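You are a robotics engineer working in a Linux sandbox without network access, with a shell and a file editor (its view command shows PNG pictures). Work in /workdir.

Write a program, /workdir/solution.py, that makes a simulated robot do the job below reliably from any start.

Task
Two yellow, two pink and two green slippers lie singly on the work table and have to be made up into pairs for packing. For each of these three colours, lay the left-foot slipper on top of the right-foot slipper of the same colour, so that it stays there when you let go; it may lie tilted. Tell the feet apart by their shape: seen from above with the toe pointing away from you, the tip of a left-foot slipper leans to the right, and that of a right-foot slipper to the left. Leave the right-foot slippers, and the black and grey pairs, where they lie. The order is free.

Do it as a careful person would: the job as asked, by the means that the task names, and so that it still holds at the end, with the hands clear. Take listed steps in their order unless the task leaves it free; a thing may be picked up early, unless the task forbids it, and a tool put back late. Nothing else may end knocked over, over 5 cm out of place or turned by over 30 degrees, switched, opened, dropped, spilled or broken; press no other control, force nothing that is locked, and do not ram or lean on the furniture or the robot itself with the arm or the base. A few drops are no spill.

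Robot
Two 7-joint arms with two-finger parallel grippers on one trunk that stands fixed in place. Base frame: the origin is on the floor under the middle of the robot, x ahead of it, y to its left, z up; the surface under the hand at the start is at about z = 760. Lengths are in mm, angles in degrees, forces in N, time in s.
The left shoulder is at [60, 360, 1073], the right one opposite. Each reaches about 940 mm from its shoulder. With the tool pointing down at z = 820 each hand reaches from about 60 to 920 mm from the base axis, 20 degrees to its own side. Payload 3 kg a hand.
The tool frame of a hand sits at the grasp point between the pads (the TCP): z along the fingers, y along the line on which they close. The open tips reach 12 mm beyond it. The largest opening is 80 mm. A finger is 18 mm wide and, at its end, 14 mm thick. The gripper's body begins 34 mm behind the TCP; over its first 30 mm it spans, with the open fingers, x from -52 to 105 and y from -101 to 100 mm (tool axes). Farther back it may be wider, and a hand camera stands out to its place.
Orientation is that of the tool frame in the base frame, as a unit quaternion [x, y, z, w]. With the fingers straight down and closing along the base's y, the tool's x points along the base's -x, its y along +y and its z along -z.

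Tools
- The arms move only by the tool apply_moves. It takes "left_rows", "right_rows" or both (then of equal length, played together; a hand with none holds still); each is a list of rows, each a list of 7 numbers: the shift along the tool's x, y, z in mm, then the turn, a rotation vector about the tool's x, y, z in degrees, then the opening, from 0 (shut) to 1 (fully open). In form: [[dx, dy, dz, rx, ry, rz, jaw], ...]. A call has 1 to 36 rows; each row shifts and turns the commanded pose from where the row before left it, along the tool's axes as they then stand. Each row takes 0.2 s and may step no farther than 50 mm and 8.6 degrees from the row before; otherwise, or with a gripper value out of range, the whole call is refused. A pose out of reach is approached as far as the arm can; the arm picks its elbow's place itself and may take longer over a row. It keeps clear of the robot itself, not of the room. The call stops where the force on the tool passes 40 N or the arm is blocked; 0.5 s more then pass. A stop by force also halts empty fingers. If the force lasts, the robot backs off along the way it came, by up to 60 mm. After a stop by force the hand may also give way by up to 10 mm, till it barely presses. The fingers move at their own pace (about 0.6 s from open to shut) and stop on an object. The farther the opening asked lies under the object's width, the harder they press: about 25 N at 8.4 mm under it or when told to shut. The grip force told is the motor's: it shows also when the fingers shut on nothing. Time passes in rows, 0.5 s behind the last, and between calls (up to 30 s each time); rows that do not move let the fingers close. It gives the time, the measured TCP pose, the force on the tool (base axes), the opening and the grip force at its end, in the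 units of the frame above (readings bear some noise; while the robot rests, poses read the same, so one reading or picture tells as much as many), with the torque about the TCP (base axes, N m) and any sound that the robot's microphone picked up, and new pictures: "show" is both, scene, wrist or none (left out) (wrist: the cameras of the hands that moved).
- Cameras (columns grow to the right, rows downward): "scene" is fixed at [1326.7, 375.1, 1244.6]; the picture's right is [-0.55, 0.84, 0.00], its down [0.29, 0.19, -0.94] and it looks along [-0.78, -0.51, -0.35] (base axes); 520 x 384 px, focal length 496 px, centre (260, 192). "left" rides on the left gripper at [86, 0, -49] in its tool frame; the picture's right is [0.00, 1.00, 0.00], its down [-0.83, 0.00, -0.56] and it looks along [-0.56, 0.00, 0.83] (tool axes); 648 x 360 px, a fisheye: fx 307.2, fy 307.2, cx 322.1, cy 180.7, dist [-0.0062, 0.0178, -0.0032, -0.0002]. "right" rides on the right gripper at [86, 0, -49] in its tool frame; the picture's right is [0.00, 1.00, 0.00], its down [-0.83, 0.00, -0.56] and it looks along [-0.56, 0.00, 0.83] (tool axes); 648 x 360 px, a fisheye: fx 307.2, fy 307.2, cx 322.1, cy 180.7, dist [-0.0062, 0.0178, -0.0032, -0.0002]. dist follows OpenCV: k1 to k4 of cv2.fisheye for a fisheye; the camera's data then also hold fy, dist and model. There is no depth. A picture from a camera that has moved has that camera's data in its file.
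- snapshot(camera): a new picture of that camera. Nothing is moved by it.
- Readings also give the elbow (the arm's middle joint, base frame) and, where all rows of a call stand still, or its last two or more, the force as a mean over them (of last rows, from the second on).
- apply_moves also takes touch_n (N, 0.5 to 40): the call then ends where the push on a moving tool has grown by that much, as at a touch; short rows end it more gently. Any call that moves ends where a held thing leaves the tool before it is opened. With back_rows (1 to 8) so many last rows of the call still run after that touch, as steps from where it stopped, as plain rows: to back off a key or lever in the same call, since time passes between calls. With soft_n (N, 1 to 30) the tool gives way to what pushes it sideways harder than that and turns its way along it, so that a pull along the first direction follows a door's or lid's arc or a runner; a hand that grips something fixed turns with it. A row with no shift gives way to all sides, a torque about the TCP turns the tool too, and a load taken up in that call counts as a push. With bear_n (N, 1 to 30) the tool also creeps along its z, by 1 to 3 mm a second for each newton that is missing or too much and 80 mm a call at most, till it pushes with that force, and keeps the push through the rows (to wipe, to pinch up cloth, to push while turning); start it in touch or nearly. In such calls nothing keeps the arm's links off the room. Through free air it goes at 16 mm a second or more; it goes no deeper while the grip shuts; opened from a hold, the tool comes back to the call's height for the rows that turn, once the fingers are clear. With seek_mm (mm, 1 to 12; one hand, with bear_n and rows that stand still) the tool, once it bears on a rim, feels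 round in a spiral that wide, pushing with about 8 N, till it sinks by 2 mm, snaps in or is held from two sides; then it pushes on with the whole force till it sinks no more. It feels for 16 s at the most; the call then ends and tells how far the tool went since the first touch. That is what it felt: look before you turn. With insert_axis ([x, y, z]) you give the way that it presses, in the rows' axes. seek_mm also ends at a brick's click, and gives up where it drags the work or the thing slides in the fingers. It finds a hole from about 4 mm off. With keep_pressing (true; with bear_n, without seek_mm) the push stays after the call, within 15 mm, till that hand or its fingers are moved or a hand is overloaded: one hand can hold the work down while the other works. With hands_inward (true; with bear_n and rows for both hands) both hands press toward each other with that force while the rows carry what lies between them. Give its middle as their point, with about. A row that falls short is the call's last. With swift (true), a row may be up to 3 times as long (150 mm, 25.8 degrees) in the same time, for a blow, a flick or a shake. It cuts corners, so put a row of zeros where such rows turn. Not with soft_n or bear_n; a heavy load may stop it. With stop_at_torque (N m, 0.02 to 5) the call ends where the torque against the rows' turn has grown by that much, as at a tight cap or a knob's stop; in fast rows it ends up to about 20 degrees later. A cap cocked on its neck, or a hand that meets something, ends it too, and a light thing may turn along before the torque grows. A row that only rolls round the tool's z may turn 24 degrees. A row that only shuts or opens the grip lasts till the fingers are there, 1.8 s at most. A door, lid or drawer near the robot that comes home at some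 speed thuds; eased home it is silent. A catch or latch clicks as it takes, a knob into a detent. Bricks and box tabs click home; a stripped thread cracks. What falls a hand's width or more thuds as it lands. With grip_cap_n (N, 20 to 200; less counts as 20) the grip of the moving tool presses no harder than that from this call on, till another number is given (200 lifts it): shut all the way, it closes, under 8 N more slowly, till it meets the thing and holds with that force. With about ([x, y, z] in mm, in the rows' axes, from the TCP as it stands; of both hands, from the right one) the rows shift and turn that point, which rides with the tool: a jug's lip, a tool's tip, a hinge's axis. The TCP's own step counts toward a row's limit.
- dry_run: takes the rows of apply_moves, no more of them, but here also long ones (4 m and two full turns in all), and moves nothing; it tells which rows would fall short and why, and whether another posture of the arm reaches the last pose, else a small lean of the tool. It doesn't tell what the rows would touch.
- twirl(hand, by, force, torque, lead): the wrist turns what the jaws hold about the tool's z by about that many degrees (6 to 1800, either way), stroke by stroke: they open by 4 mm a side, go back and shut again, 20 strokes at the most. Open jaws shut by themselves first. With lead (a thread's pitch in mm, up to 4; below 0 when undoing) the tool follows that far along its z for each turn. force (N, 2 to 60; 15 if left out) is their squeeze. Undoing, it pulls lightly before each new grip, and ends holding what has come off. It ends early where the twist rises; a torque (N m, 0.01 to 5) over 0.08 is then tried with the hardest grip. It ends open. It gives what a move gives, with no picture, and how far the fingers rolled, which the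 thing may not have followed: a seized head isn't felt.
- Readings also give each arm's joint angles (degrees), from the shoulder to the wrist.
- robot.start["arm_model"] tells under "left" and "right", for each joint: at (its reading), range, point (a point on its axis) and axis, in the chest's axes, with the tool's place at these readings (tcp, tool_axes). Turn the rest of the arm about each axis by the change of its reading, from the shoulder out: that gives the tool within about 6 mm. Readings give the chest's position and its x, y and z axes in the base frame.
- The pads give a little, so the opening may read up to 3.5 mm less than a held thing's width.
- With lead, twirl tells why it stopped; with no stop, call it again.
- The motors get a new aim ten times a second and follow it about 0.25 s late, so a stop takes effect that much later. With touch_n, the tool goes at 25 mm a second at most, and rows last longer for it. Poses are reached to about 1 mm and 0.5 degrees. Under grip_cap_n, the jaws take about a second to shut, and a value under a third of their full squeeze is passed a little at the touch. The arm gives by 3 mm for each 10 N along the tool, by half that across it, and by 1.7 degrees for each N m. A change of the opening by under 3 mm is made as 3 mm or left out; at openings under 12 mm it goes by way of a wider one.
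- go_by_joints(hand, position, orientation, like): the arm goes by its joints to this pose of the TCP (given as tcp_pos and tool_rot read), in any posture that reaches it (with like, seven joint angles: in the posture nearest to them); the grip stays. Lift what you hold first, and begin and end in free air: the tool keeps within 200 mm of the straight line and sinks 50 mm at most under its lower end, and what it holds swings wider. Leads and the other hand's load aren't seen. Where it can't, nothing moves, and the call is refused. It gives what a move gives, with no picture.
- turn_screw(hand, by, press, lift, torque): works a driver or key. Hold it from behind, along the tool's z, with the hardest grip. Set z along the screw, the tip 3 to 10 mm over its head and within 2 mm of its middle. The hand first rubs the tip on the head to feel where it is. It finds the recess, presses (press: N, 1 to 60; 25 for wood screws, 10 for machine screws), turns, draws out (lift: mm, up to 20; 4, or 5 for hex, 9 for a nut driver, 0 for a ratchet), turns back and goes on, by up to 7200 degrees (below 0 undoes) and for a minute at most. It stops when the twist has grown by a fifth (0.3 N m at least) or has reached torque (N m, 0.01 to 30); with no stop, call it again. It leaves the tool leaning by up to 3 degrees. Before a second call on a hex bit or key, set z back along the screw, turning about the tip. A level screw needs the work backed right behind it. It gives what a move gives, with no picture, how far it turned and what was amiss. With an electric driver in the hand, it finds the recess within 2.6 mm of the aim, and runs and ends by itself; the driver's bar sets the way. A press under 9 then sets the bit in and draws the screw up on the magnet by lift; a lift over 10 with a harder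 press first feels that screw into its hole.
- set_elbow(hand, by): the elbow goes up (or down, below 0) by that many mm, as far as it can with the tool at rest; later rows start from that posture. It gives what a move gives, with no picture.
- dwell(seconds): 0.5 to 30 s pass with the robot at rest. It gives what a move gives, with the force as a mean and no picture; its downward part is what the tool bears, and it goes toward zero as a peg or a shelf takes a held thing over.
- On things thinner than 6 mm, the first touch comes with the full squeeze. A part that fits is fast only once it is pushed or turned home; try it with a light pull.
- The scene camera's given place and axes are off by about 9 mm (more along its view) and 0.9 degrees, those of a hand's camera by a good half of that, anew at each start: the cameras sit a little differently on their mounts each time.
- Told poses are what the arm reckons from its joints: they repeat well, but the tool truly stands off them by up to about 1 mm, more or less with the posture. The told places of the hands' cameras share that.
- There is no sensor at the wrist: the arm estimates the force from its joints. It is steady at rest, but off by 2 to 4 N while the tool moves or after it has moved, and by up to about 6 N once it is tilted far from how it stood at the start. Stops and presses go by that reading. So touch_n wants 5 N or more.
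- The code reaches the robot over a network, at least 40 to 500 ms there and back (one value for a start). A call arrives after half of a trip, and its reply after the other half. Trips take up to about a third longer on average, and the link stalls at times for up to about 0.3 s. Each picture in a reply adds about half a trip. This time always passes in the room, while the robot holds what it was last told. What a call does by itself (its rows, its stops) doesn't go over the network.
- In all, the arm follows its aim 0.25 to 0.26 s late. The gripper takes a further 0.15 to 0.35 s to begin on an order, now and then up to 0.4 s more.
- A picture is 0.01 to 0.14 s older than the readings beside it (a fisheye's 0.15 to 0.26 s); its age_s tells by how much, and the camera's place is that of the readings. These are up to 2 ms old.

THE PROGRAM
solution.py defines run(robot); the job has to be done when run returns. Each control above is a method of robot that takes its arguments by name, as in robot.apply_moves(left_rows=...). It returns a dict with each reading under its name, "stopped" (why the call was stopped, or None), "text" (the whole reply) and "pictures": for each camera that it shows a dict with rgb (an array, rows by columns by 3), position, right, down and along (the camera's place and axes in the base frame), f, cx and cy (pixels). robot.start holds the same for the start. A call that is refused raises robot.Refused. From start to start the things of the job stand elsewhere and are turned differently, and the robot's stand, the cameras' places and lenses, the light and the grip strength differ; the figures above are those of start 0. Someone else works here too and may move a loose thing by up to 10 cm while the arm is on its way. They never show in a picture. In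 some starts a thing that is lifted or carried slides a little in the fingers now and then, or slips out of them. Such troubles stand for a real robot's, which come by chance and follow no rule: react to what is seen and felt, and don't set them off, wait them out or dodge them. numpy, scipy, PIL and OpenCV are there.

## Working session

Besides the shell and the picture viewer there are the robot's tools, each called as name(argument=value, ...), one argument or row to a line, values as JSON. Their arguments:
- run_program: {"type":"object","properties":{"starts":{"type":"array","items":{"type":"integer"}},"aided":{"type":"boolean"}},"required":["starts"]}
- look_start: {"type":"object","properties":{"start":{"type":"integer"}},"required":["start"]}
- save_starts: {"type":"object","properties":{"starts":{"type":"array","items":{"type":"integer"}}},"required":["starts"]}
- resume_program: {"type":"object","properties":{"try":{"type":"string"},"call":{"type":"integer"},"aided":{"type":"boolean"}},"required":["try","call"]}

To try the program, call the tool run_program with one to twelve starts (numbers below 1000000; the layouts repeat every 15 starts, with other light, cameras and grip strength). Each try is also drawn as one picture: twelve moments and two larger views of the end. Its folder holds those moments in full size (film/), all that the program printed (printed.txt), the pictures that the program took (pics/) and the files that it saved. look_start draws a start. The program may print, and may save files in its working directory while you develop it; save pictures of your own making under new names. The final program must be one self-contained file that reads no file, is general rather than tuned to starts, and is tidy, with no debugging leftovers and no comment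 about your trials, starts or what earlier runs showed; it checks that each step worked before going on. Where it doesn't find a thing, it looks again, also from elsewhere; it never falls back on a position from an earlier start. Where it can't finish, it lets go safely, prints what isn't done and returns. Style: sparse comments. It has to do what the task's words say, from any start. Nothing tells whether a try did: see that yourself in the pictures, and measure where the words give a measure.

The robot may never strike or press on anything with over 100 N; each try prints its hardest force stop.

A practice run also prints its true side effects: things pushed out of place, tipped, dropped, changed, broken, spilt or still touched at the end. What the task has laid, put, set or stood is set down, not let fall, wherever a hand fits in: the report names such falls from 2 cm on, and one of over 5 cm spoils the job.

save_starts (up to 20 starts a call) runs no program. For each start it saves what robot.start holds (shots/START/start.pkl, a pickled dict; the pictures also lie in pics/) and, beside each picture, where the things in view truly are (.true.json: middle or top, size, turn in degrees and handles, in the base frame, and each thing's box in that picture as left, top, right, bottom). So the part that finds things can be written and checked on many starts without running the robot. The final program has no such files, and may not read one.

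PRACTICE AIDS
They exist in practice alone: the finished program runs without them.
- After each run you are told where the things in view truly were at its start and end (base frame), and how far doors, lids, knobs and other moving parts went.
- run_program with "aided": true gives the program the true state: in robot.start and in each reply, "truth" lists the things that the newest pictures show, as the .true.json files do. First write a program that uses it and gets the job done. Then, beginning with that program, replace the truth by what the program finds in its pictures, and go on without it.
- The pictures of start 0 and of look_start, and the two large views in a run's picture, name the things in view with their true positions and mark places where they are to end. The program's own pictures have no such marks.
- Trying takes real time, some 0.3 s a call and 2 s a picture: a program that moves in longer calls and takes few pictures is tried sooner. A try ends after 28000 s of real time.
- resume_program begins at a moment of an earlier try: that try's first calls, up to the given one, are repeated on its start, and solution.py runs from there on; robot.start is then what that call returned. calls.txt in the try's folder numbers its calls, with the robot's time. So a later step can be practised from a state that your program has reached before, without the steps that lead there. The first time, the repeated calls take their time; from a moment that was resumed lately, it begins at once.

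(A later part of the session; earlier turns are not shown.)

run_program(
  starts=[312,313,314,4517,8093,12664,27311,40958,66231,90412,135779,500003],
)

```text
start 312: the program ran to its end; ended at 318 s after 210 calls; force stops 0; side effects: none; picture: runs/035_start312/film.png
truly, at the start (base frame, mm): yellow left-foot slipper middle [508.0, -36.0, 798.0], turned -81.0 degrees; yellow right-foot slipper middle [499.0, -192.0, 798.0], turned -78.0 degrees; pink left-foot slipper middle [413.0, 208.0, 796.0], turned -84.0 degrees; pink right-foot slipper middle [427.0, 83.0, 796.0], turned -84.0 degrees; green left-foot slipper middle [768.0, 86.0, 800.0], turned -84.0 degrees; green right-foot slipper middle [784.0, -54.0, 800.0], turned -84.0 degrees; loop tie middle [529.0, -339.0, 782.0]; loop tie middle [529.0, -340.0, 783.0]; loop tie middle [530.0, -333.0, 778.0]; loop tie middle [526.0, -328.0, 776.0]; loop tie middle [525.0, -346.0, 783.0]; loop tie middle [524.0, -350.0, 783.0]; loop tie middle [525.0, -352.0, 783.0]; loop tie middle [525.0, -356.0, 782.0]; loop tie middle [522.0, -360.0, 782.0]; clear plastic bag middle [539.0, -362.0, 777.0]
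truly, at the end (base frame, mm): yellow left-foot slipper middle [474.0, -190.0, 863.0], turned -79.0 degrees; yellow right-foot slipper middle [500.0, -193.0, 798.0], turned -78.0 degrees; pink left-foot slipper middle [408.0, 83.0, 859.0], turned -85.0 degrees; pink right-foot slipper middle [427.0, 82.0, 796.0], turned -84.0 degrees; green left-foot slipper middle [763.0, -53.0, 870.0], turned -87.0 degrees; green right-foot slipper middle [784.0, -54.0, 800.0], turned -84.0 degrees; loop tie middle [522.0, -360.0, 782.0]; loop tie middle [525.0, -356.0, 782.0]; loop tie middle [524.0, -350.0, 783.0]; loop tie middle [525.0, -352.0, 783.0]; loop tie middle [525.0, -346.0, 783.0]; loop tie middle [529.0, -340.0, 783.0]; loop tie middle [529.0, -339.0, 782.0]; black left-foot slipper middle [610.0, 420.0, 832.0], turned 12.0 degrees; clear plastic bag middle [539.0, -362.0, 777.0]; loop tie middle [530.0, -333.0, 778.0]
a green slipper has been moved
green pair: done
yellow pair: done
pink pair: done

start 313: the program ran to its end; ended at 239 s after 170 calls; force stops 0; side effects: none; picture: runs/035_start313/film.png
truly, at the start (base frame, mm): yellow left-foot slipper middle [530.0, -61.0, 798.0], turned -93.0 degrees; yellow right-foot slipper middle [416.0, -189.0, 798.0], turned -100.0 degrees; pink left-foot slipper middle [489.0, 197.0, 796.0], turned -96.0 degrees; pink right-foot slipper middle [476.0, 72.0, 796.0], turned -96.0 degrees; green left-foot slipper middle [811.0, 3.0, 800.0], turned -96.0 degrees; green right-foot slipper middle [796.0, -138.0, 800.0], turned -96.0 degrees; black right-foot slipper middle [726.0, 250.0, 801.0], turned -180.0 degrees; black left-foot slipper middle [726.0, 363.0, 832.0], turned 0.0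 degrees; hang tag middle [433.0, 339.0, 773.0], turned -131.0 degrees; hang tag middle [419.0, 313.0, 766.0], turned -48.0 degrees; hang tag middle [439.0, 337.0, 765.0], turned 76.0 degrees; hang tag middle [434.0, 348.0, 772.0], turned 59.0 degrees; hang tag middle [413.0, 329.0, 774.0], turned -10.0 degrees; hang tag middle [445.0, 349.0, 766.0], turned -122.0 degrees; hang tag middle [418.0, 340.0, 775.0], turned -64.0 degrees; hang tag middle [412.0, 340.0, 778.0], turned -119.0 degrees
truly, at the end (base frame, mm): yellow left-foot slipper middle [396.0, -180.0, 864.0], turned -99.0 degrees; yellow right-foot slipper middle [416.0, -189.0, 798.0], turned -100.0 degrees; pink left-foot slipper middle [456.0, 72.0, 858.0], turned -98.0 degrees; pink right-foot slipper middle [476.0, 71.0, 796.0], turned -96.0 degrees; green left-foot slipper middle [776.0, -133.0, 870.0], turned -98.0 degrees; green right-foot slipper middle [796.0, -138.0, 800.0], turned -96.0 degrees; loop tie middle [475.0, -381.0, 782.0]; loop tie middle [480.0, -372.0, 783.0]; loop tie middle [480.0, -374.0, 783.0]; loop tie middle [479.0, -378.0, 782.0]; loop tie middle [482.0, -368.0, 783.0]; loop tie middle [487.0, -364.0, 783.0]; loop tie middle [487.0, -362.0, 782.0]; clear plastic bag middle [492.0, -387.0, 777.0]; loop tie middle [489.0, -356.0, 778.0]; hang tag middle [415.0, 355.0, 777.0], turned 80.0 degrees
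green pair: done
yellow pair: done
pink pair: done

start 314: the program ran to its end; ended at 242 s after 170 calls; force stops 0; side effects: none; picture: runs/035_start314/film.png
truly, at the start (base frame, mm): yellow left-foot slipper middle [524.0, -122.0, 798.0], turned -81.0 degrees; yellow right-foot slipper middle [496.0, -230.0, 798.0], turned -85.0 degrees; pink left-foot slipper middle [432.0, 122.0, 796.0], turned -84.0 degrees; pink right-foot slipper middle [445.0, -3.0, 796.0], turned -84.0 degrees; green left-foot slipper middle [786.0, -2.0, 800.0], turned -84.0 degrees; green right-foot slipper middle [881.0, -119.0, 800.0], turned 93.0 degrees; loop tie middle [544.0, -426.0, 782.0]; loop tie middle [544.0, -427.0, 783.0]; loop tie middle [541.0, -415.0, 776.0]; loop tie middle [545.0, -419.0, 778.0]; loop tie middle [540.0, -432.0, 783.0]; loop tie middle [539.0, -437.0, 783.0]; loop tie middle [539.0, -439.0, 783.0]; loop tie middle [539.0, -443.0, 782.0]; loop tie middle [536.0, -447.0, 782.0]; tie bundle middle [536.0, -435.0, 772.0]
truly, at the end (base frame, mm): yellow left-foot slipper middle [475.0, -227.0, 864.0], turned -86.0 degrees; yellow right-foot slipper middle [497.0, -231.0, 798.0], turned -85.0 degrees; pink left-foot slipper middle [423.0, -1.0, 858.0], turned -86.0 degrees; pink right-foot slipper middle [445.0, -3.0, 796.0], turned -84.0 degrees; green left-foot slipper middle [894.0, -124.0, 872.0], turned -82.0 degrees; green right-foot slipper middle [881.0, -119.0, 800.0], turned 94.0 degrees; loop tie middle [540.0, -432.0, 783.0]; loop tie middle [539.0, -437.0, 783.0]; loop tie middle [544.0, -427.0, 783.0]; loop tie middle [544.0, -426.0, 782.0]; loop tie middle [539.0, -439.0, 783.0]; loop tie middle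 [539.0, -443.0, 782.0]; loop tie middle [536.0, -447.0, 782.0]; loop tie middle [545.0, -419.0, 778.0]; loop tie middle [541.0, -415.0, 776.0]; clear plastic bag middle [554.0, -449.0, 777.0]
truly, parts that move: spray bottle trigger turns from 0 (shut) to 20 (open) degrees: -0 at the start, -0 to -0 on the way, -0 at the end
green pair: done
yellow pair: done
pink pair: done

start 4517: the program ran to its end; ended at 232 s after 170 calls; force stops 0; side effects: none; picture: runs/035_start4517/film.png
truly, at the start (base frame, mm): yellow left-foot slipper middle [429.0, -144.0, 798.0], turned -89.0 degrees; yellow right-foot slipper middle [385.0, -278.0, 798.0], turned 85.0 degrees; pink left-foot slipper middle [369.0, 111.0, 796.0], turned -92.0 degrees; pink right-foot slipper middle [365.0, -15.0, 796.0], turned -92.0 degrees; green left-foot slipper middle [704.0, -59.0, 800.0], turned -92.0 degrees; green right-foot slipper middle [700.0, -200.0, 800.0], turned -92.0 degrees; loop tie middle [407.0, -447.0, 782.0]; loop tie middle [408.0, -448.0, 783.0]; loop tie middle [409.0, -441.0, 778.0]; loop tie middle [406.0, -436.0, 776.0]; loop tie middle [403.0, -453.0, 783.0]; loop tie middle [401.0, -457.0, 783.0]; loop tie middle [401.0, -459.0, 783.0]; loop tie middle [401.0, -463.0, 782.0]; clear plastic bag middle [414.0, -471.0, 777.0]; loop tie middle [397.0, -467.0, 782.0]
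truly, at the end (base frame, mm): yellow left-foot slipper middle [396.0, -279.0, 867.0], turned -95.0 degrees; yellow right-foot slipper middle [384.0, -279.0, 798.0], turned 85.0 degrees; pink left-foot slipper middle [346.0, -9.0, 858.0], turned -94.0 degrees; pink right-foot slipper middle [365.0, -15.0, 796.0], turned -92.0 degrees; green left-foot slipper middle [678.0, -194.0, 870.0], turned -93.0 degrees; green right-foot slipper middle [700.0, -200.0, 800.0], turned -92.0 degrees; loop tie middle [408.0, -448.0, 783.0]; loop tie middle [407.0, -447.0, 782.0]; loop tie middle [403.0, -453.0, 783.0]; loop tie middle [401.0, -457.0, 783.0]; loop tie middle [401.0, -459.0, 783.0]; loop tie middle [409.0, -441.0, 778.0]; loop tie middle [401.0, -463.0, 782.0]; loop tie middle [406.0, -436.0, 776.0]; loop tie middle [397.0, -467.0, 782.0]; clear plastic bag middle [414.0, -471.0, 777.0]
green pair: done
yellow pair: done
pink pair: done

start 8093: the program ran to its end; ended at 252 s after 174 calls; force stops 0; side effects: none; picture: runs/035_start8093/film.png
truly, at the start (base frame, mm): yellow left-foot slipper middle [427.0, -151.0, 798.0], turned -89.0 degrees; yellow right-foot slipper middle [384.0, -253.0, 798.0], turned -93.0 degrees; pink left-foot slipper middle [369.0, 104.0, 796.0], turned -92.0 degrees; pink right-foot slipper middle [364.0, -22.0, 796.0], turned -92.0 degrees; green left-foot slipper middle [754.0, -70.0, 800.0], turned -96.0 degrees; green right-foot slipper middle [698.0, -209.0, 800.0], turned -92.0 degrees; black right-foot slipper middle [602.0, 173.0, 801.0], turned -176.0 degrees; black left-foot slipper middle [594.0, 286.0, 832.0], turned 4.0 degrees; grey right-foot slipper middle [743.0, 150.0, 800.0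], turned 175.0 degrees; loop tie middle [404.0, -454.0, 782.0]; loop tie middle [404.0, -455.0, 783.0]; loop tie middle [406.0, -447.0, 778.0]; loop tie middle [403.0, -443.0, 776.0]; grey left-foot slipper middle [753.0, 257.0, 829.0], turned -5.0 degrees; loop tie middle [399.0, -460.0, 783.0]; loop tie middle [398.0, -464.0, 783.0]
truly, at the end (base frame, mm): yellow left-foot slipper middle [362.0, -246.0, 864.0], turned -91.0 degrees; yellow right-foot slipper middle [384.0, -253.0, 798.0], turned -93.0 degrees; pink left-foot slipper middle [345.0, -18.0, 859.0], turned -94.0 degrees; pink right-foot slipper middle [364.0, -22.0, 796.0], turned -92.0 degrees; green left-foot slipper middle [676.0, -201.0, 869.0], turned -94.0 degrees; green right-foot slipper middle [699.0, -209.0, 800.0], turned -92.0 degrees; loop tie middle [404.0, -455.0, 783.0]; loop tie middle [404.0, -454.0, 782.0]; loop tie middle [399.0, -460.0, 783.0]; loop tie middle [398.0, -464.0, 783.0]; loop tie middle [398.0, -466.0, 783.0]; loop tie middle [406.0, -447.0, 778.0]; loop tie middle [397.0, -470.0, 782.0]; loop tie middle [403.0, -443.0, 776.0]; loop tie middle [394.0, -474.0, 782.0]; clear plastic bag middle [411.0, -478.0, 777.0]
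green pair: done
yellow pair: done
pink pair: done

start 12664: the program ran to its end; ended at 298 s after 170 calls; force stops 0; side effects: none; picture: runs/035_start12664/film.png
truly, at the start (base frame, mm): yellow left-foot slipper middle [452.0, -58.0, 798.0], turned -91.0 degrees; yellow right-foot slipper middle [406.0, -159.0, 798.0], turned -95.0 degrees; pink left-foot slipper middle [403.0, 199.0, 796.0], turned -94.0 degrees; pink right-foot slipper middle [394.0, 73.0, 796.0], turned -94.0 degrees; green left-foot slipper middle [730.0, 15.0, 800.0], turned -94.0 degrees; green right-foot slipper middle [791.0, -127.0, 800.0], turned 84.0 degrees; loop tie middle [419.0, -360.0, 782.0]; loop tie middle [421.0, -354.0, 778.0]; loop tie middle [418.0, -349.0, 776.0]; loop tie middle [419.0, -361.0, 783.0]; loop tie middle [414.0, -366.0, 783.0]; loop tie middle [412.0, -370.0, 783.0]; loop tie middle [412.0, -372.0, 783.0]; loop tie middle [411.0, -376.0, 782.0]; loop tie middle [408.0, -380.0, 782.0]; clear plastic bag middle [424.0, -385.0, 777.0]
truly, at the end (base frame, mm): yellow left-foot slipper middle [386.0, -150.0, 864.0], turned -95.0 degrees; yellow right-foot slipper middle [407.0, -160.0, 798.0], turned -95.0 degrees; pink left-foot slipper middle [370.0, 76.0, 857.0], turned -95.0 degrees; pink right-foot slipper middle [394.0, 73.0, 796.0], turned -94.0 degrees; green left-foot slipper middle [802.0, -128.0, 873.0], turned -96.0 degrees; green right-foot slipper middle [791.0, -126.0, 800.0], turned 84.0 degrees; loop tie middle [412.0, -370.0, 783.0]; loop tie middle [412.0, -372.0, 783.0]; loop tie middle [414.0, -366.0, 783.0]; loop tie middle [411.0, -376.0, 782.0]; loop tie middle [419.0, -361.0, 783.0]; loop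 tie middle [419.0, -360.0, 782.0]; loop tie middle [408.0, -380.0, 782.0]; clear plastic bag middle [424.0, -385.0, 777.0]; loop tie middle [421.0, -354.0, 778.0]; loop tie middle [418.0, -349.0, 776.0]
truly, parts that move: spray bottle trigger turns from 0 (shut) to 20 (open) degrees: -0 at the start, -0 to -0 on the way, -0 at the end
green pair: done
yellow pair: done
pink pair: done

start 27311: the program ran to its end; ended at 300 s after 169 calls; force stops 0; side effects: none; picture: runs/035_start27311/film.png
truly, at the start (base frame, mm): yellow left-foot slipper middle [474.0, -215.0, 798.0], turned -93.0 degrees; yellow right-foot slipper middle [424.0, -314.0, 798.0], turned -97.0 degrees; pink left-foot slipper middle [432.0, 44.0, 796.0], turned -96.0 degrees; pink right-foot slipper middle [419.0, -82.0, 796.0], turned -96.0 degrees; green left-foot slipper middle [754.0, -150.0, 800.0], turned -96.0 degrees; green right-foot slipper middle [827.0, -324.0, 800.0], turned 95.0 degrees; loop tie middle [431.0, -504.0, 776.0]; loop tie middle [431.0, -516.0, 782.0]; loop tie middle [434.0, -509.0, 778.0]; loop tie middle [431.0, -517.0, 783.0]; loop tie middle [426.0, -521.0, 783.0]; loop tie middle [425.0, -525.0, 783.0]; loop tie middle [425.0, -527.0, 783.0]; loop tie middle [424.0, -531.0, 782.0]; loop tie middle [420.0, -535.0, 782.0]; tie bundle middle [422.0, -523.0, 772.0]
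truly, at the end (base frame, mm): yellow left-foot slipper middle [403.0, -306.0, 864.0], turned -94.0 degrees; yellow right-foot slipper middle [425.0, -314.0, 798.0], turned -97.0 degrees; pink left-foot slipper middle [401.0, -74.0, 858.0], turned -98.0 degrees; pink right-foot slipper middle [419.0, -82.0, 796.0], turned -96.0 degrees; green left-foot slipper middle [839.0, -324.0, 873.0], turned -83.0 degrees; green right-foot slipper middle [827.0, -324.0, 800.0], turned 95.0 degrees; loop tie middle [431.0, -516.0, 782.0]; loop tie middle [431.0, -517.0, 783.0]; loop tie middle [426.0, -521.0, 783.0]; loop tie middle [434.0, -509.0, 778.0]; loop tie middle [431.0, -504.0, 776.0]; loop tie middle [425.0, -525.0, 783.0]; loop tie middle [425.0, -527.0, 783.0]; loop tie middle [424.0, -531.0, 782.0]; loop tie middle [420.0, -535.0, 782.0]; clear plastic bag middle [436.0, -540.0, 777.0]
truly, parts that move: spray bottle trigger turns from 0 (shut) to 20 (open) degrees: -0 at the start, -0 to -0 on the way, -0 at the end
green pair: done
yellow pair: done
pink pair: done

start 40958: the program ran to its end; ended at 332 s after 206 calls; force stops 0; side effects: none; picture: runs/035_start40958/film.png
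truly, at the start (base frame, mm): yellow left-foot slipper middle [427.0, -151.0, 798.0], turned -89.0 degrees; yellow right-foot slipper middle [384.0, -253.0, 798.0], turned -93.0 degrees; pink left-foot slipper middle [369.0, 104.0, 796.0], turned -92.0 degrees; pink right-foot slipper middle [364.0, -22.0, 796.0], turned -92.0 degrees; green left-foot slipper middle [754.0, -70.0, 800.0], turned -96.0 degrees; green right-foot slipper middle [698.0, -209.0, 800.0], turned -92.0 degrees; black right-foot slipper middle [602.0, 173.0, 801.0], turned -176.0 degrees; black left-foot slipper middle [594.0, 286.0, 832.0], turned 4.0 degrees; grey left-foot slipper middle [753.0, 257.0, 829.0], turned -5.0 degrees; grey right-foot slipper middle [743.0, 150.0, 800.0], turned 175.0 degrees; loop tie middle [404.0, -454.0, 782.0]; loop tie middle [404.0, -455.0, 783.0]; loop tie middle [399.0, -460.0, 783.0]; loop tie middle [406.0, -447.0, 778.0]; loop tie middle [403.0, -443.0, 776.0]; loop tie middle [398.0, -464.0, 783.0]
truly, at the end (base frame, mm): yellow left-foot slipper middle [373.0, -260.0, 866.0], turned 87.0 degrees; yellow right-foot slipper middle [385.0, -254.0, 798.0], turned -93.0 degrees; pink left-foot slipper middle [346.0, -16.0, 859.0], turned -95.0 degrees; pink right-foot slipper middle [364.0, -22.0, 796.0], turned -92.0 degrees; green left-foot slipper middle [677.0, -203.0, 870.0], turned -94.0 degrees; green right-foot slipper middle [698.0, -209.0, 800.0], turned -92.0 degrees; loop tie middle [404.0, -455.0, 783.0]; loop tie middle [404.0, -454.0, 782.0]; loop tie middle [399.0, -460.0, 783.0]; loop tie middle [398.0, -464.0, 783.0]; loop tie middle [398.0, -466.0, 783.0]; loop tie middle [406.0, -447.0, 778.0]; loop tie middle [397.0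, -470.0, 782.0]; loop tie middle [403.0, -443.0, 776.0]; loop tie middle [394.0, -474.0, 782.0]; clear plastic bag middle [411.0, -478.0, 777.0]
a yellow slipper has been moved
green pair: done
yellow pair: done
pink pair: done

start 66231: the program ran to its end; ended at 297 s after 184 calls; force stops 0; side effects: none; picture: runs/035_start66231/film.png
truly, at the start (base frame, mm): yellow left-foot slipper middle [441.0, -198.0, 798.0], turned -93.0 degrees; yellow right-foot slipper middle [391.0, -297.0, 798.0], turned -97.0 degrees; pink left-foot slipper middle [401.0, 60.0, 796.0], turned -96.0 degrees; pink right-foot slipper middle [387.0, -65.0, 796.0], turned -96.0 degrees; green left-foot slipper middle [722.0, -136.0, 800.0], turned -96.0 degrees; green right-foot slipper middle [747.0, -300.0, 800.0], turned 91.0 degrees; loop tie middle [396.0, -500.0, 783.0]; loop tie middle [396.0, -499.0, 782.0]; loop tie middle [391.0, -504.0, 783.0]; loop tie middle [389.0, -508.0, 783.0]; loop tie middle [389.0, -510.0, 783.0]; loop tie middle [398.0, -493.0, 778.0]; loop tie middle [388.0, -514.0, 782.0]; loop tie middle [396.0, -487.0, 776.0]; loop tie middle [384.0, -518.0, 782.0]; clear plastic bag middle [401.0, -523.0, 777.0]
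truly, at the end (base frame, mm): yellow left-foot slipper middle [379.0, -294.0, 867.0], turned 85.0 degrees; yellow right-foot slipper middle [391.0, -297.0, 798.0], turned -97.0 degrees; pink left-foot slipper middle [368.0, -56.0, 858.0], turned -97.0 degrees; pink right-foot slipper middle [388.0, -65.0, 796.0], turned -96.0 degrees; green left-foot slipper middle [758.0, -300.0, 873.0], turned -90.0 degrees; green right-foot slipper middle [747.0, -300.0, 800.0], turned 91.0 degrees; loop tie middle [396.0, -499.0, 782.0]; loop tie middle [396.0, -500.0, 783.0]; loop tie middle [398.0, -493.0, 778.0]; loop tie middle [391.0, -504.0, 783.0]; loop tie middle [396.0, -487.0, 776.0]; loop tie middle [389.0, -508.0, 783.0]; loop tie middle [389.0, -510.0, 783.0]; loop tie middle [388.0, -514.0, 782.0]; loop tie middle [384.0, -518.0, 782.0]; clear plastic bag middle [401.0, -523.0, 777.0]
green pair: done
yellow pair: done
pink pair: done

start 90412: the program ran to its end; ended at 514 s after 356 calls; force stops 1, the hardest at 82 N; side effects: none; picture: runs/035_start90412/film.png
truly, at the start (base frame, mm): yellow left-foot slipper middle [483.0, -5.0, 798.0], turned -81.0 degrees; yellow right-foot slipper middle [456.0, -113.0, 798.0], turned -85.0 degrees; pink left-foot slipper middle [390.0, 239.0, 796.0], turned -84.0 degrees; pink right-foot slipper middle [403.0, 114.0, 796.0], turned -84.0 degrees; green left-foot slipper middle [800.0, 126.0, 800.0], turned 101.0 degrees; green right-foot slipper middle [848.0, -46.0, 801.0], turned 114.0 degrees; black right-foot slipper middle [610.0, 340.0, 801.0], turned -168.0 degrees; loop tie middle [504.0, -309.0, 782.0]; loop tie middle [505.0, -302.0, 778.0]; loop tie middle [504.0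, -310.0, 783.0]; loop tie middle [501.0, -298.0, 776.0]; black left-foot slipper middle [587.0, 450.0, 832.0], turned 12.0 degrees; loop tie middle [500.0, -315.0, 783.0]; loop tie middle [499.0, -319.0, 783.0]; loop tie middle [500.0, -321.0, 783.0]; loop tie middle [500.0, -326.0, 782.0]
truly, at the end (base frame, mm): yellow left-foot slipper middle [434.0, -110.0, 864.0], turned -85.0 degrees; yellow right-foot slipper middle [457.0, -114.0, 798.0], turned -85.0 degrees; pink left-foot slipper middle [382.0, 116.0, 858.0], turned -86.0 degrees; pink right-foot slipper middle [403.0, 114.0, 796.0], turned -84.0 degrees; green left-foot slipper middle [861.0, -48.0, 873.0], turned -62.0 degrees; green right-foot slipper middle [847.0, -47.0, 800.0], turned 114.0 degrees; black left-foot slipper middle [587.0, 450.0, 832.0], turned 12.0 degrees; loop tie middle [497.0, -330.0, 782.0]; loop tie middle [500.0, -326.0, 782.0]; loop tie middle [500.0, -321.0, 783.0]; loop tie middle [499.0, -319.0, 783.0]; loop tie middle [500.0, -315.0, 783.0]; loop tie middle [504.0, -310.0, 783.0]; loop tie middle [504.0, -309.0, 782.0]; clear plastic bag middle [514.0, -331.0, 777.0]; loop tie middle [505.0, -302.0, 778.0]
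the green slipper slipped out
the fingers met something before the strap
green pair: done
yellow pair: done
pink pair: done

start 135779: the program ran to its end; ended at 286 s after 201 calls; force stops 0; side effects: none; picture: runs/035_start135779/film.png
truly, at the start (base frame, mm): yellow left-foot slipper middle [524.0, -122.0, 798.0], turned -81.0 degrees; yellow right-foot slipper middle [496.0, -230.0, 798.0], turned -85.0 degrees; pink left-foot slipper middle [432.0, 122.0, 796.0], turned -84.0 degrees; pink right-foot slipper middle [445.0, -3.0, 796.0], turned -84.0 degrees; green left-foot slipper middle [786.0, -2.0, 800.0], turned -84.0 degrees; green right-foot slipper middle [881.0, -119.0, 800.0], turned 93.0 degrees; black right-foot slipper middle [653.0, 223.0, 801.0], turned -168.0 degrees; black left-foot slipper middle [630.0, 333.0, 832.0], turned 12.0 degrees; loop tie middle [544.0, -426.0, 782.0]; loop tie middle [544.0, -427.0, 783.0]; loop tie middle [545.0, -419.0, 778.0]; loop tie middle [540.0, -432.0, 783.0]; loop tie middle [541.0, -415.0, 776.0]; loop tie middle [539.0, -437.0, 783.0]; loop tie middle [539.0, -439.0, 783.0]; loop tie middle [539.0, -443.0, 782.0]
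truly, at the end (base frame, mm): yellow left-foot slipper middle [474.0, -226.0, 864.0], turned -86.0 degrees; yellow right-foot slipper middle [497.0, -230.0, 798.0], turned -85.0 degrees; pink left-foot slipper middle [425.0, 0.0, 859.0], turned -87.0 degrees; pink right-foot slipper middle [444.0, -3.0, 796.0], turned -84.0 degrees; green left-foot slipper middle [893.0, -119.0, 873.0], turned -87.0 degrees; green right-foot slipper middle [881.0, -119.0, 800.0], turned 93.0 degrees; loop tie middle [540.0, -432.0, 783.0]; loop tie middle [539.0, -437.0, 783.0]; loop tie middle [544.0, -427.0, 783.0]; loop tie middle [544.0, -426.0, 782.0]; loop tie middle [539.0, -439.0, 783.0]; loop tie middle [539.0, -443.0, 782.0]; loop tie middle [536.0, -447.0, 782.0]; loop tie middle [545.0, -419.0, 778.0]; loop tie middle [541.0, -415.0, 776.0]; clear plastic bag middle [554.0, -449.0, 777.0]
truly, parts that move: spray bottle trigger turns from 0 (shut) to 20 (open) degrees: -0 at the start, -0 to -0 on the way, -0 at the end
a pink slipper has been moved
green pair: done
yellow pair: done
pink pair: done

start 500003: the program ran to its end; ended at 247 s after 174 calls; force stops 0; side effects: none; picture: runs/035_start500003/film.png
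truly, at the start (base frame, mm): yellow left-foot slipper middle [427.0, -151.0, 798.0], turned -89.0 degrees; yellow right-foot slipper middle [384.0, -253.0, 798.0], turned -93.0 degrees; pink left-foot slipper middle [369.0, 104.0, 796.0], turned -92.0 degrees; pink right-foot slipper middle [364.0, -22.0, 796.0], turned -92.0 degrees; green left-foot slipper middle [754.0, -70.0, 800.0], turned -96.0 degrees; green right-foot slipper middle [698.0, -209.0, 800.0], turned -92.0 degrees; black right-foot slipper middle [602.0, 173.0, 801.0], turned -176.0 degrees; black left-foot slipper middle [594.0, 286.0, 832.0], turned 4.0 degrees; loop tie middle [403.0, -443.0, 776.0]; loop tie middle [404.0, -454.0, 782.0]; loop tie middle [406.0, -447.0, 778.0]; loop tie middle [404.0, -455.0, 783.0]; loop tie middle [399.0, -460.0, 783.0]; loop tie middle [398.0, -464.0, 783.0]; loop tie middle [398.0, -466.0, 783.0]; loop tie middle [397.0, -470.0, 782.0]
truly, at the end (base frame, mm): yellow left-foot slipper middle [366.0, -247.0, 865.0], turned -90.0 degrees; yellow right-foot slipper middle [385.0, -254.0, 798.0], turned -93.0 degrees; pink left-foot slipper middle [344.0, -16.0, 858.0], turned -93.0 degrees; pink right-foot slipper middle [366.0, -21.0, 796.0], turned -92.0 degrees; green left-foot slipper middle [677.0, -206.0, 870.0], turned -93.0 degrees; green right-foot slipper middle [698.0, -209.0, 800.0], turned -92.0 degrees; loop tie middle [404.0, -455.0, 783.0]; loop tie middle [404.0, -454.0, 782.0]; loop tie middle [399.0, -460.0, 783.0]; loop tie middle [398.0, -464.0, 783.0]; loop tie middle [398.0, -466.0, 783.0]; loop tie middle [406.0, -447.0, 778.0]; loop tie middle [397.0, -470.0, 782.0]; loop tie middle [403.0, -443.0, 776.0]; loop tie middle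 [394.0, -474.0, 782.0]; clear plastic bag middle [411.0, -478.0, 777.0]
green pair: done
yellow pair: done
pink pair: done
```

```bash
cd /workdir && md5sum solution.py && ls && ls runs | tail -30 && ls runs/035_start90412 && cat runs/035_start90412/printed.txt && cat runs/035_start90412/calls.txt | head -150
```

```text
6587678913b6508a08f25f20f22270b8  solution.py
dev
pics
runs
shots
solution.py
src
start0
tmp
031_start114
031_start115
031_start121
031_start123
031_start126
033_start113
034_start300
034_start301
034_start302
034_start303
034_start304
034_start305
034_start306
034_start307
034_start308
034_start309
034_start310
034_start311
035_start12664
035_start135779
035_start27311
035_start312
035_start313
035_start314
035_start40958
035_start4517
035_start500003
035_start66231
035_start8093
035_start90412
calls.txt
film
film.png
pics
printed.txt
solution.py
the green slipper slipped out
the fingers met something before the strap
green pair: done
yellow pair: done
pink pair: done
1 3.2 s apply_moves
2 6.4 s apply_moves
3 10.2 s apply_moves
4 11.3 s dwell
5 11.4 s snapshot
6 14.1 s apply_moves
7 15.2 s dwell
8 15.2 s snapshot
9 19.4 s apply_moves
10 23.2 s apply_moves
11 24.3 s dwell
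12 24.4 s snapshot
13 27.1 s apply_moves
14 28.2 s dwell
15 28.2 s snapshot
16 32.4 s apply_moves
17 33.4 s dwell
18 33.5 s snapshot
19 33.7 s snapshot
20 33.9 s snapshot
21 42.1 s apply_moves
22 46.3 s apply_moves
23 47.4 s dwell
24 47.5 s snapshot
25 47.6 s snapshot
26 49.4 s apply_moves
27 53.1 s apply_moves
28 54.2 s dwell
29 54.3 s snapshot
30 54.5 s snapshot
31 57.4 s apply_moves
32 58.5 s dwell
33 58.6 s snapshot
34 58.8 s snapshot
35 59.8 s apply_moves
36 61.5 s apply_moves
37 62.8 s apply_moves
38 63.8 s dwell
39 66.4 s apply_moves
40 67.5 s dwell
41 67.6 s snapshot
42 67.8 s snapshot
43 68.0 s snapshot
44 77.9 s apply_moves
45 87.0 s apply_moves
46 88.1 s dwell
47 88.2 s snapshot
48 88.4 s snapshot
49 88.6 s snapshot
50 89.7 s apply_moves
51 90.8 s dwell
52 90.9 s snapshot
53 91.1 s snapshot
54 91.3 s snapshot
55 92.4 s apply_moves
56 94.1 s apply_moves
57 95.2 s dwell
58 95.3 s snapshot
59 95.5 s snapshot
60 95.7 s snapshot
61 97.0 s apply_moves
62 98.1 s dwell
63 101.1 s apply_moves
64 103.7 s apply_moves
65 104.8 s dwell
66 104.9 s snapshot
67 105.1 s snapshot
68 105.3 s snapshot
69 109.3 s apply_moves
70 112.3 s apply_moves
71 115.1 s apply_moves
72 120.1 s apply_moves
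73 121.2 s dwell
74 121.3 s snapshot
75 121.5 s snapshot
76 123.6 s apply_moves
77 127.2 s apply_moves
78 128.3 s dwell
79 128.4 s snapshot
80 128.6 s snapshot
81 131.5 s apply_moves
82 132.6 s dwell
83 132.7 s snapshot
84 132.9 s snapshot
85 133.9 s apply_moves
86 135.7 s apply_moves
87 136.9 s apply_moves
88 138.0 s dwell
89 140.6 s apply_moves
90 141.7 s dwell
91 141.8 s snapshot
92 142.0 s snapshot
93 142.2 s snapshot
94 145.8 s apply_moves
95 148.8 s apply_moves
96 153.4 s apply_moves
97 156.0 s apply_moves
98 159.8 s apply_moves
99 160.9 s dwell
100 161.0 s snapshot
101 163.7 s apply_moves
102 164.8 s dwell
103 164.9 s snapshot
104 169.0 s apply_moves
105 172.8 s apply_moves
106 173.9 s dwell
107 174.0 s snapshot
108 176.7 s apply_moves
109 177.9 s dwell
110 177.9 s snapshot
111 182.1 s apply_moves
112 183.2 s dwell
113 183.2 s snapshot
114 183.4 s snapshot
115 183.6 s snapshot
116 189.0 s apply_moves
117 193.5 s apply_moves
118 194.7 s dwell
119 194.8 s snapshot
120 195.0 s snapshot
121 196.7 s apply_moves
122 201.2 s apply_moves
123 202.2 s dwell
124 202.3 s snapshot
125 202.5 s snapshot
126 205.5 s apply_moves
127 206.6 s dwell
128 206.7 s snapshot
129 206.9 s snapshot
130 207.8 s apply_moves
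131 209.7 s apply_moves
132 210.9 s apply_moves
133 211.9 s dwell
134 214.6 s apply_moves
135 215.6 s dwell
136 215.7 s snapshot
137 215.9 s snapshot
138 216.1 s snapshot
139 222.6 s apply_moves
140 223.7 s dwell
141 223.8 s snapshot
142 224.0 s snapshot
143 224.2 s snapshot
144 225.2 s apply_moves
145 227.1 s apply_moves
146 228.2 s dwell
147 228.2 s snapshot
148 228.4 s snapshot
149 228.6 s snapshot
150 229.8 s apply_moves
```

```bash
cd /workdir && cat src/b_move.py
```

```text
# The hands

FLIP = np.diag([1.0, -1.0, -1.0])  # fingers down, camera on the side of +x
CAMERA_AT = np.array([86.0, 0.0, -49.0])
CAMERA_DIP = 56  # how steeply the camera looks down when the fingers point down
PINCH_OPENING, RELEASE_OPENING = 22, 26
NEUTRAL_JOINTS = [0, 0, 0, 115, 0, 66, -78]


def hand_boxes(opening):
    """The hand in its tool frame, as boxes (low corner, high corner): fingers, body, camera and wrist."""
    half, boxes = opening / 2, []
    for inner, outer, width, z_low, z_high in [(0, 14, 9, -6, 12), (6, 22, 10, -20, -6), (3, 27, 10.5, -34, -20)]:
        boxes.append([(-width, half + inner, z_low), (width, half + outer, z_high)])
        boxes.append([(-width, -half - outer, z_low), (width, -half - inner, z_high)])
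    boxes += [[(-19, -101, -60), (19, 101, -34)], [(-27, -103, -110), (27, 103, -60)],
              [(-52, -18, -82), (-20, 18, -42)], [(20, -8, -97), (80, 8, -62)], [(66, -20, -84), (105, 20, -44)],
              [(-58, -58, -260), (58, 58, -105)]]
    return np.array(boxes, float)


def box_corners(boxes):
    return np.array([list(itertools.product(*box.T)) for box in boxes])


def shoulder(hand):
    return np.array([60.0, 360.0 * SIDE[hand], 1073.0])


def wrist(hand, pose):
    """Where the forearm ends if the wrist's offset points to the shoulder."""
    axis, behind = pose.rot[:, 2], pose.back(207).pos
    inward = shoulder(hand) - behind
    return behind + 88 * unit(inward - (inward @ axis) * axis)


def stretch(hand, pose):
    return np.linalg.norm(wrist(hand, pose) - shoulder(hand))


def swing_and_twist(hand, rot):
    """Splits a tool's orientation into its lean from the vertical and its turn, the latter within the wrist's range."""
    swing = unit(np.cross(-UP, rot[:, 2])) * np.arccos(np.clip(-rot[2, 2], -1, 1))
    x = spin(-swing) @ rot[:, 0]
    middle = 180 - 70 * SIDE[hand]
    return swing, middle + wrap(np.degrees(np.arctan2(x[1], x[0])) - middle)


def from_other_shoulder(hand, pose):
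    return (pose.back(207).pos - shoulder(OTHER[hand])) * [1, 1, 0]


def reachable(hand, pose, limit=714):
    out = pose.pos - shoulder(hand)
    twist = swing_and_twist(hand, pose.rot)[1] - np.degrees(np.arctan2(out[1], out[0]))
    return (215 < stretch(hand, pose) < limit and abs(twist - 180 + 45 * SIDE[hand]) < 160
            and np.linalg.norm(from_other_shoulder(hand, pose)) > 232)


def eased(hand, pose):
    """The pose, shifted if the arm would be at full stretch or its wrist near the other shoulder."""
    inward, away = unit((shoulder(hand) - pose.pos) * [1, 1, 0]), from_other_shoulder(hand, pose)
    return pose + inward * max(stretch(hand, pose) - 700, 0) + unit(away) * max(255 - np.linalg.norm(away), 0)


def raised(hand, pose, height=260):
    return eased(hand, pose + UP * max(TABLE + height - pose.pos[2], 0))


def camera_pose(place, heading, dip):
    """The tool pose whose camera is at a place and looks along a heading, down by dip (past 90: back again)."""
    rot = turn('z', heading + 180) @ turn('y', CAMERA_DIP - dip) @ FLIP
    return Pose(rot, place - rot @ CAMERA_AT)


def rest_pose(hand):
    return camera_pose(np.array([430.0, 480.0 * SIDE[hand], 1150.0]), -80 * SIDE[hand], 51)


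def neutral_pose(hand):
    """A pose with the upper arm upright, where the shoulder's joints can turn against each other freely."""
    return Pose(turn('z', 180 - 80 * SIDE[hand]) @ FLIP, [610, 330 * SIDE[hand], 1100])


class Setback(Exception):
    pass


class Blocked(Setback):
    pass


class OutOfReach(Blocked):
    pass


class Rig:
    def __init__(self, robot):
        self.robot, self.state = robot, dict(robot.start)
        self.mounts = {name: np.zeros(6) for name in ('scene', *SIDE)}
        self.opening = {hand: 80.0 for hand in SIDE}

    def call(self, tool, **arguments):
        try:
            reply = getattr(self.robot, tool)(**arguments)
        except self.robot.Refused as refusal:
            raise Setback(f'{tool} was refused: {refusal}')
        self.state.update(reply)
        return reply

    def tool(self, hand):
        return Pose(Rotation.from_quat(self.state[hand + '_tool_rot']).as_matrix(), self.state[hand + '_tcp_pos'])

    def view(self, name, picture):
        parts = []
        for hand in SIDE:
            tool, boxes = self.tool(hand), hand_boxes(self.state[hand + '_opening'])
            parts += list(tool(box_corners(boxes[:7] if hand == name else boxes)))
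            if hand != name:
                forearm = np.linspace(wrist(hand, tool), self.state[hand + '_elbow'], 6)
                parts += list(box_corners(forearm[:, None] + [[-50], [50]]))
        return View(name, picture, self.mounts[name], parts)

    def look(self, *names):
        self.call('dwell', seconds=0.5)
        return [self.view(name, self.call('snapshot', camera=name)['pictures'][name]) for name in names]

    def rows(self, hand, goals, step, degrees):
        rows, last = [], self.tool(hand)
        for goal in goals:
            start = last
            (swing, twist), (end_swing, end_twist) = (swing_and_twist(hand, p.rot) for p in (start, goal))
            angle = np.hypot(np.degrees(np.linalg.norm(end_swing - swing)), end_twist - twist)
            count = int(max(np.linalg.norm(goal.pos - start.pos) / step, angle / degrees)) + 1
            for share in np.arange(1, count + 1) / count:
                rot = spin(swing + share * (end_swing - swing)) @ turn('z', twist + share * (end_twist - twist))
                pose = Pose(rot @ FLIP, start.pos + share * (goal.pos - start.pos))
                change, last = last.inv() @ pose, pose
                rows.append([*change.pos, *Rotation.from_matrix(change.rot).as_rotvec(degrees=True),
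                             self.opening[hand] / 80])
        return np.array(rows).tolist()

    def move(self, hand, *goals, step=40, degrees=7.5, **options):
        """Moves through the goals; gives why it stopped early, or None."""
        rows = self.rows(hand, goals, step, degrees)
        for first in range(0, len(rows), 36):
            stopped = self.call('apply_moves', **{hand + '_rows': rows[first:first + 36]}, **options)['stopped']
            if stopped:
                return stopped
        return None

    def go(self, hand, *goals, **options):
        """Like move, but the last goal has to be reached."""
        stopped = self.move(hand, *goals, **options)
        if not self.is_at(hand, goals[-1]):
            raise Blocked(stopped) if stopped else OutOfReach(f'the {hand} hand fell short of its goal')

    def is_at(self, hand, pose):
        tool = self.tool(hand)
        return np.linalg.norm(tool.pos - pose.pos) < 9 and tool.angle_to(pose) < 5

    def creep(self, hand, *goals):
        self.go(hand, *goals, step=12, degrees=4, touch_n=10)

    def fly(self, hand, goal):
        """Goes to a pose by way of the free air above the things on the table."""
        if self.is_at(hand, goal):
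            return
        try:
            self.go(hand, raised(hand, self.tool(hand)), raised(hand, goal), goal)
        except OutOfReach:
            self.move(hand, raised(hand, self.tool(hand), 340))
            if self.tool(hand).pos[2] < TABLE + 290:
                raise
            self.unwind(hand)
            self.go(hand, raised(hand, goal), goal)

    def unwind(self, hand):
        pose = neutral_pose(hand)
        self.call('go_by_joints', hand=hand, position=pose.pos.tolist(),
                  orientation=Rotation.from_matrix(pose.rot).as_quat().tolist(), like=NEUTRAL_JOINTS)

    def rest(self, hand):
        """Goes to the rest pose, and unwinds the shoulder if it has drifted toward its stop."""
        self.fly(hand, rest_pose(hand))
        if abs(self.state[hand + '_joint angles'][0]) > 40:
            with contextlib.suppress(Setback):
                self.fly(hand, neutral_pose(hand))
                self.call('set_elbow', hand=hand, by=200)
                self.unwind(hand)
            self.fly(hand, rest_pose(hand))

    def park(self):
        inner, outer = sorted(SIDE, key=lambda hand: self.tool(hand).pos[1] * SIDE[hand])
        with contextlib.suppress(Setback):
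            self.rest(inner)
        self.rest(outer)
        self.rest(inner)

    def set_jaws(self, hand, opening):
        self.opening[hand] = opening
        self.call('apply_moves', **{hand + '_rows': [[0, 0, 0, 0, 0, 0, opening / 80]]})
        self.call('dwell', seconds=0.5)

    def holds(self, hand):
        return self.opening[hand] == 0 and self.state[hand + '_opening'] > 1.5


# Planning

def solid_points():
    sole = sole_surface(110)
    faces = [np.c_[ring[:, :2] * [1, share], ring[:, 2] - sink] for ring, sink in ((sole[0], 0), (sole[-1], 5))
             for share in (0.15, 0.45, 0.75)]
    return np.concatenate([sole.reshape(-1, 3), strap_surface(14, 41).reshape(-1, 3), *faces])


SOLID = solid_points()
APEX = np.array([12.0, -3.0, 76.0])  # the strap's highest point
# By the tool's lean toward the toe: x, y and z of the pinch on the strap's wall, and the tool's roll.
PINCHES = {10: (0.0, 43.5, 43.0, 2), 20: (3.0, 43.0, 43.5, 6), 30: (7.5, 43.0, 44.0, 8),
           40: (10.5, 42.5, 45.0, 10), 50: (12.0, 42.0, 46.0, 10)}


def pinch_pose(slipper, wall, lean):
    """The tool's pose in a slipper's frame for pinching a side wall from the strap's rear opening."""
    x, y, z, roll = PINCHES[lean]
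    return Pose(turn('x', wall * roll) @ turn('y', -lean) @ FLIP, np.array([x, wall * y, z]) * slipper.scale)


def withdrawal(tool, slipper_pose):
    """The poses that take the open fingers out of the strap and above it."""
    return [tool.back(35), tool.back(35) + 25 * slipper_pose.rot[:, 2]]


def stacked_pose(left, right, way, slope=19.5, behind=13):
    """The left slipper resting on its mate's strap and heel; way is 1 for toe over toe, -1 for heel over toe."""
    rot = right.pose.rot @ turn('y', -slope) @ turn('z', 90 - 90 * way)
    return Pose(rot, right.world(APEX) - rot @ left.sized([7 + way * behind, -1, 0]))


def cloud(slippers):
    return np.concatenate([s.world(SOLID) for s in slippers] + [np.zeros((1, 3))])


def clearance(hand, pose, opening, points):
    """The least distance from the hand to the points and the table; below 0 if they overlap."""
    boxes = hand_boxes(opening)
    room = min(pose(box_corners(boxes))[..., 2].min() - TABLE,
               np.linalg.norm(points - wrist(hand, pose), axis=1).min() - 75)
    local = pose.inv()(points)
    local = local[((local > [-80, -125, -280]) & (local < [125, 125, 32])).all(1)]
    if len(local):
        out = np.maximum(boxes[:, None, 0] - local, local - boxes[:, None, 1])
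        room = min(room, (np.linalg.norm(np.maximum(out, 0), axis=-1) + np.minimum(out.max(-1), 0)).min())
    return room


def overhang(pose, slippers):
    """How far the hand's body stands out from the known slippers, to where other things may lie."""
    corners = pose(box_corners(hand_boxes(0))[6])
    return cKDTree(cloud(slippers)[:, :2]).query(corners[:, :2])[0].max()


class Plan:
    """One pick and place: way is that of stacked_pose, or 0 for setting the slipper on the table at spot."""

    def __init__(self, hand, wall, lean, way, spot=None):
        self.hand, self.wall, self.lean, self.way = self.choice = hand, wall, lean, way
        self.spot, self.cost = spot, np.inf

    def pinch(self, left):
        return pinch_pose(left, self.wall, self.lean)

    def goal(self, left, right):
        return stacked_pose(left, right, self.way) if self.way else self.spot

    def rate(self, left, right, others):
        hand, goal = self.hand, self.goal(left, right)
        pick, place = left.pose @ self.pinch(left), goal @ self.pinch(left)
        poses = [pick.back(35) + UP * 55, pick.back(35), pick, pick + UP * 60,
                 place + UP * 60, place, *withdrawal(place, goal)]
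        if not all(reachable(hand, pose) and pose.rot[2, 2] < -0.35 for pose in poses):
            return self
        around = cloud([right, *others])
        room = min(clearance(hand, pose, PINCH_OPENING, around)
                   for pose in [*poses, pick.back(18), pick.back(35) + UP * 110])
        if room < -2:
            return self
        spans = [stretch(hand, pose) for pose in poses]
        twists = [swing_and_twist(hand, pose.rot)[1] for pose in (pick, place)]
        self.cost = (max(12 - room, 0) + {10: 12, 20: 3, 30: 0, 40: 0.5, 50: 3}[self.lean]
                     + abs(twists[1] - twists[0]) / 40 + max(-SIDE[hand] * place.pos[1], 0) / 60
                     + max(max(spans) - 670, 0) / 12 + max(330 - min(spans), 0) / 20
                     + max(overhang(pick, [left, right, *others]) - 40, 0) / 4)
        return self


def best_plan(left, right, others, ways=(1, -1), spot=None, failed=()):
    choices = itertools.product(SIDE, (1, -1), PINCHES, ways)
    plans = [Plan(*choice, spot).rate(left, right, others) for choice in choices]
    for plan, (choice, blame) in itertools.product(plans, failed):
        plan.cost += blame * (3 * (plan.choice == choice) + (plan.choice[:2] == choice[:2]))
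    return min(plans, key=lambda plan: plan.cost)


def between(start, end, count=16):
    change = Rotation.from_matrix(end.rot @ start.rot.T).as_rotvec()
    return [Pose(spin(share * change) @ start.rot, start.pos + share * (end.pos - start.pos))
            for share in np.linspace(0, 1, count)]


def headroom(load, path, obstacles):
    """How far a slipper that goes through these poses has to be raised to pass over the obstacles."""
    points = cloud(obstacles)
    tree, rise = cKDTree(points[:, :2]), -np.inf
    for pose in path:
        under = load.at(pose).world(SOLID[::3])
        gaps, near = tree.query(under[:, :2], 24)
        rise = max(rise, (np.where(gaps < 8, points[near, 2], TABLE) - under[:, 2:]).max())
    return rise


def route(load, goal, obstacles):
    """Poses that take a held slipper to the goal over everything in between, but no higher than need be."""
    start = load.pose
    if np.linalg.norm((start.pos - goal.pos)[:2]) < 20 and start.angle_to(goal) < 15:
        return [goal]
    height = max(start.pos[2], goal.pos[2])
    start, end = (pose + UP * (height - pose.pos[2]) for pose in (start, goal))
    rise = max(headroom(load, between(start, end), obstacles) + 20, 0)
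    if start.angle_to(end) > 55:
        rise = max(rise, TABLE + 135 - min(load.at(pose).world(MESH)[:, 2].min() for pose in (start, end)))
    return [start + UP * rise, end + UP * rise, goal]


def best_drag(left, others, target):
    """The hand, its pose on the near end of the footbed, and the shift that drag a slipper toward the target."""
    spot = min(left.world([[-95, 0, 24], [107, -3, 23]]), key=lambda point: point[0])
    shifts = [length * turn('z', bearing)[:, 0] for length in (30, 60, 90, 120) for bearing in range(0, 360, 15)]
    for shift in sorted(shifts, key=lambda shift: np.linalg.norm(left.pose.pos + shift - target))[:40]:
        if headroom(left, between(left.pose + shift / 4, left.pose + shift, 5), others) > 5:
            continue
        for lean, hand in itertools.product((15, 30, 42), sorted(SIDE, key=lambda hand: -SIDE[hand] * spot[1])):
            press = Pose(turn('y', -lean) @ FLIP, spot).back(12)
            if all(reachable(hand, pose, 700) and clearance(hand, pose, 0, cloud(others)) > 0
                   for pose in between(press, press + shift, 4)):
                return hand, press, shift
    raise Setback(f'the {left.colour} left-foot slipper is out of reach')


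def distance_to_line(point, start, end):
    share = np.clip((point - start) @ (end - start) / ((end - start) @ (end - start)), 0, 1)
    return np.linalg.norm(point - start - share * (end - start))


def watch_pose(hand, target, worker, work_places):
    """A pose from which the idle hand's camera sees the target from the side, clear of the working arm."""
    best, least = rest_pose(hand), np.inf
    for angle, distance, dip in itertools.product(range(20, 130, 10), range(380, 700, 40), (36, 46)):
        heading = -angle * SIDE[hand]
        pose = camera_pose(target - distance * turn('z', heading) @ turn('y', dip)[:, 0], heading, dip)
        apart = min(distance_to_line(pose.pos[:2], shoulder(worker)[:2], place[:2]) for place in work_places)
        cost = distance + 3 * abs(angle - 90) + 4 * (dip - 36)
        if (cost < least and apart > 270 and abs(pose.pos[1] - target[1]) < 450 and pose.pos[0] > 330
                and reachable(hand, pose, 685) and stretch(hand, pose) > 290):
            best, least = pose, cost
    return best


def overhead_pose(hand, target, tool):
    """A pose turned like tool from which the camera sees a slipper at target, all of it if possible."""
    twist = swing_and_twist(hand, tool.rot)[1]
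    for dip, height in itertools.product((90, 100, 78, 66, 112), (330, 295)):
        pose = camera_pose(target - height * turn('z', twist + 180) @ turn('y', dip)[:, 0], twist + 180, dip)
        if reachable(hand, pose, 700):
            return pose
    return raised(hand, tool)
```

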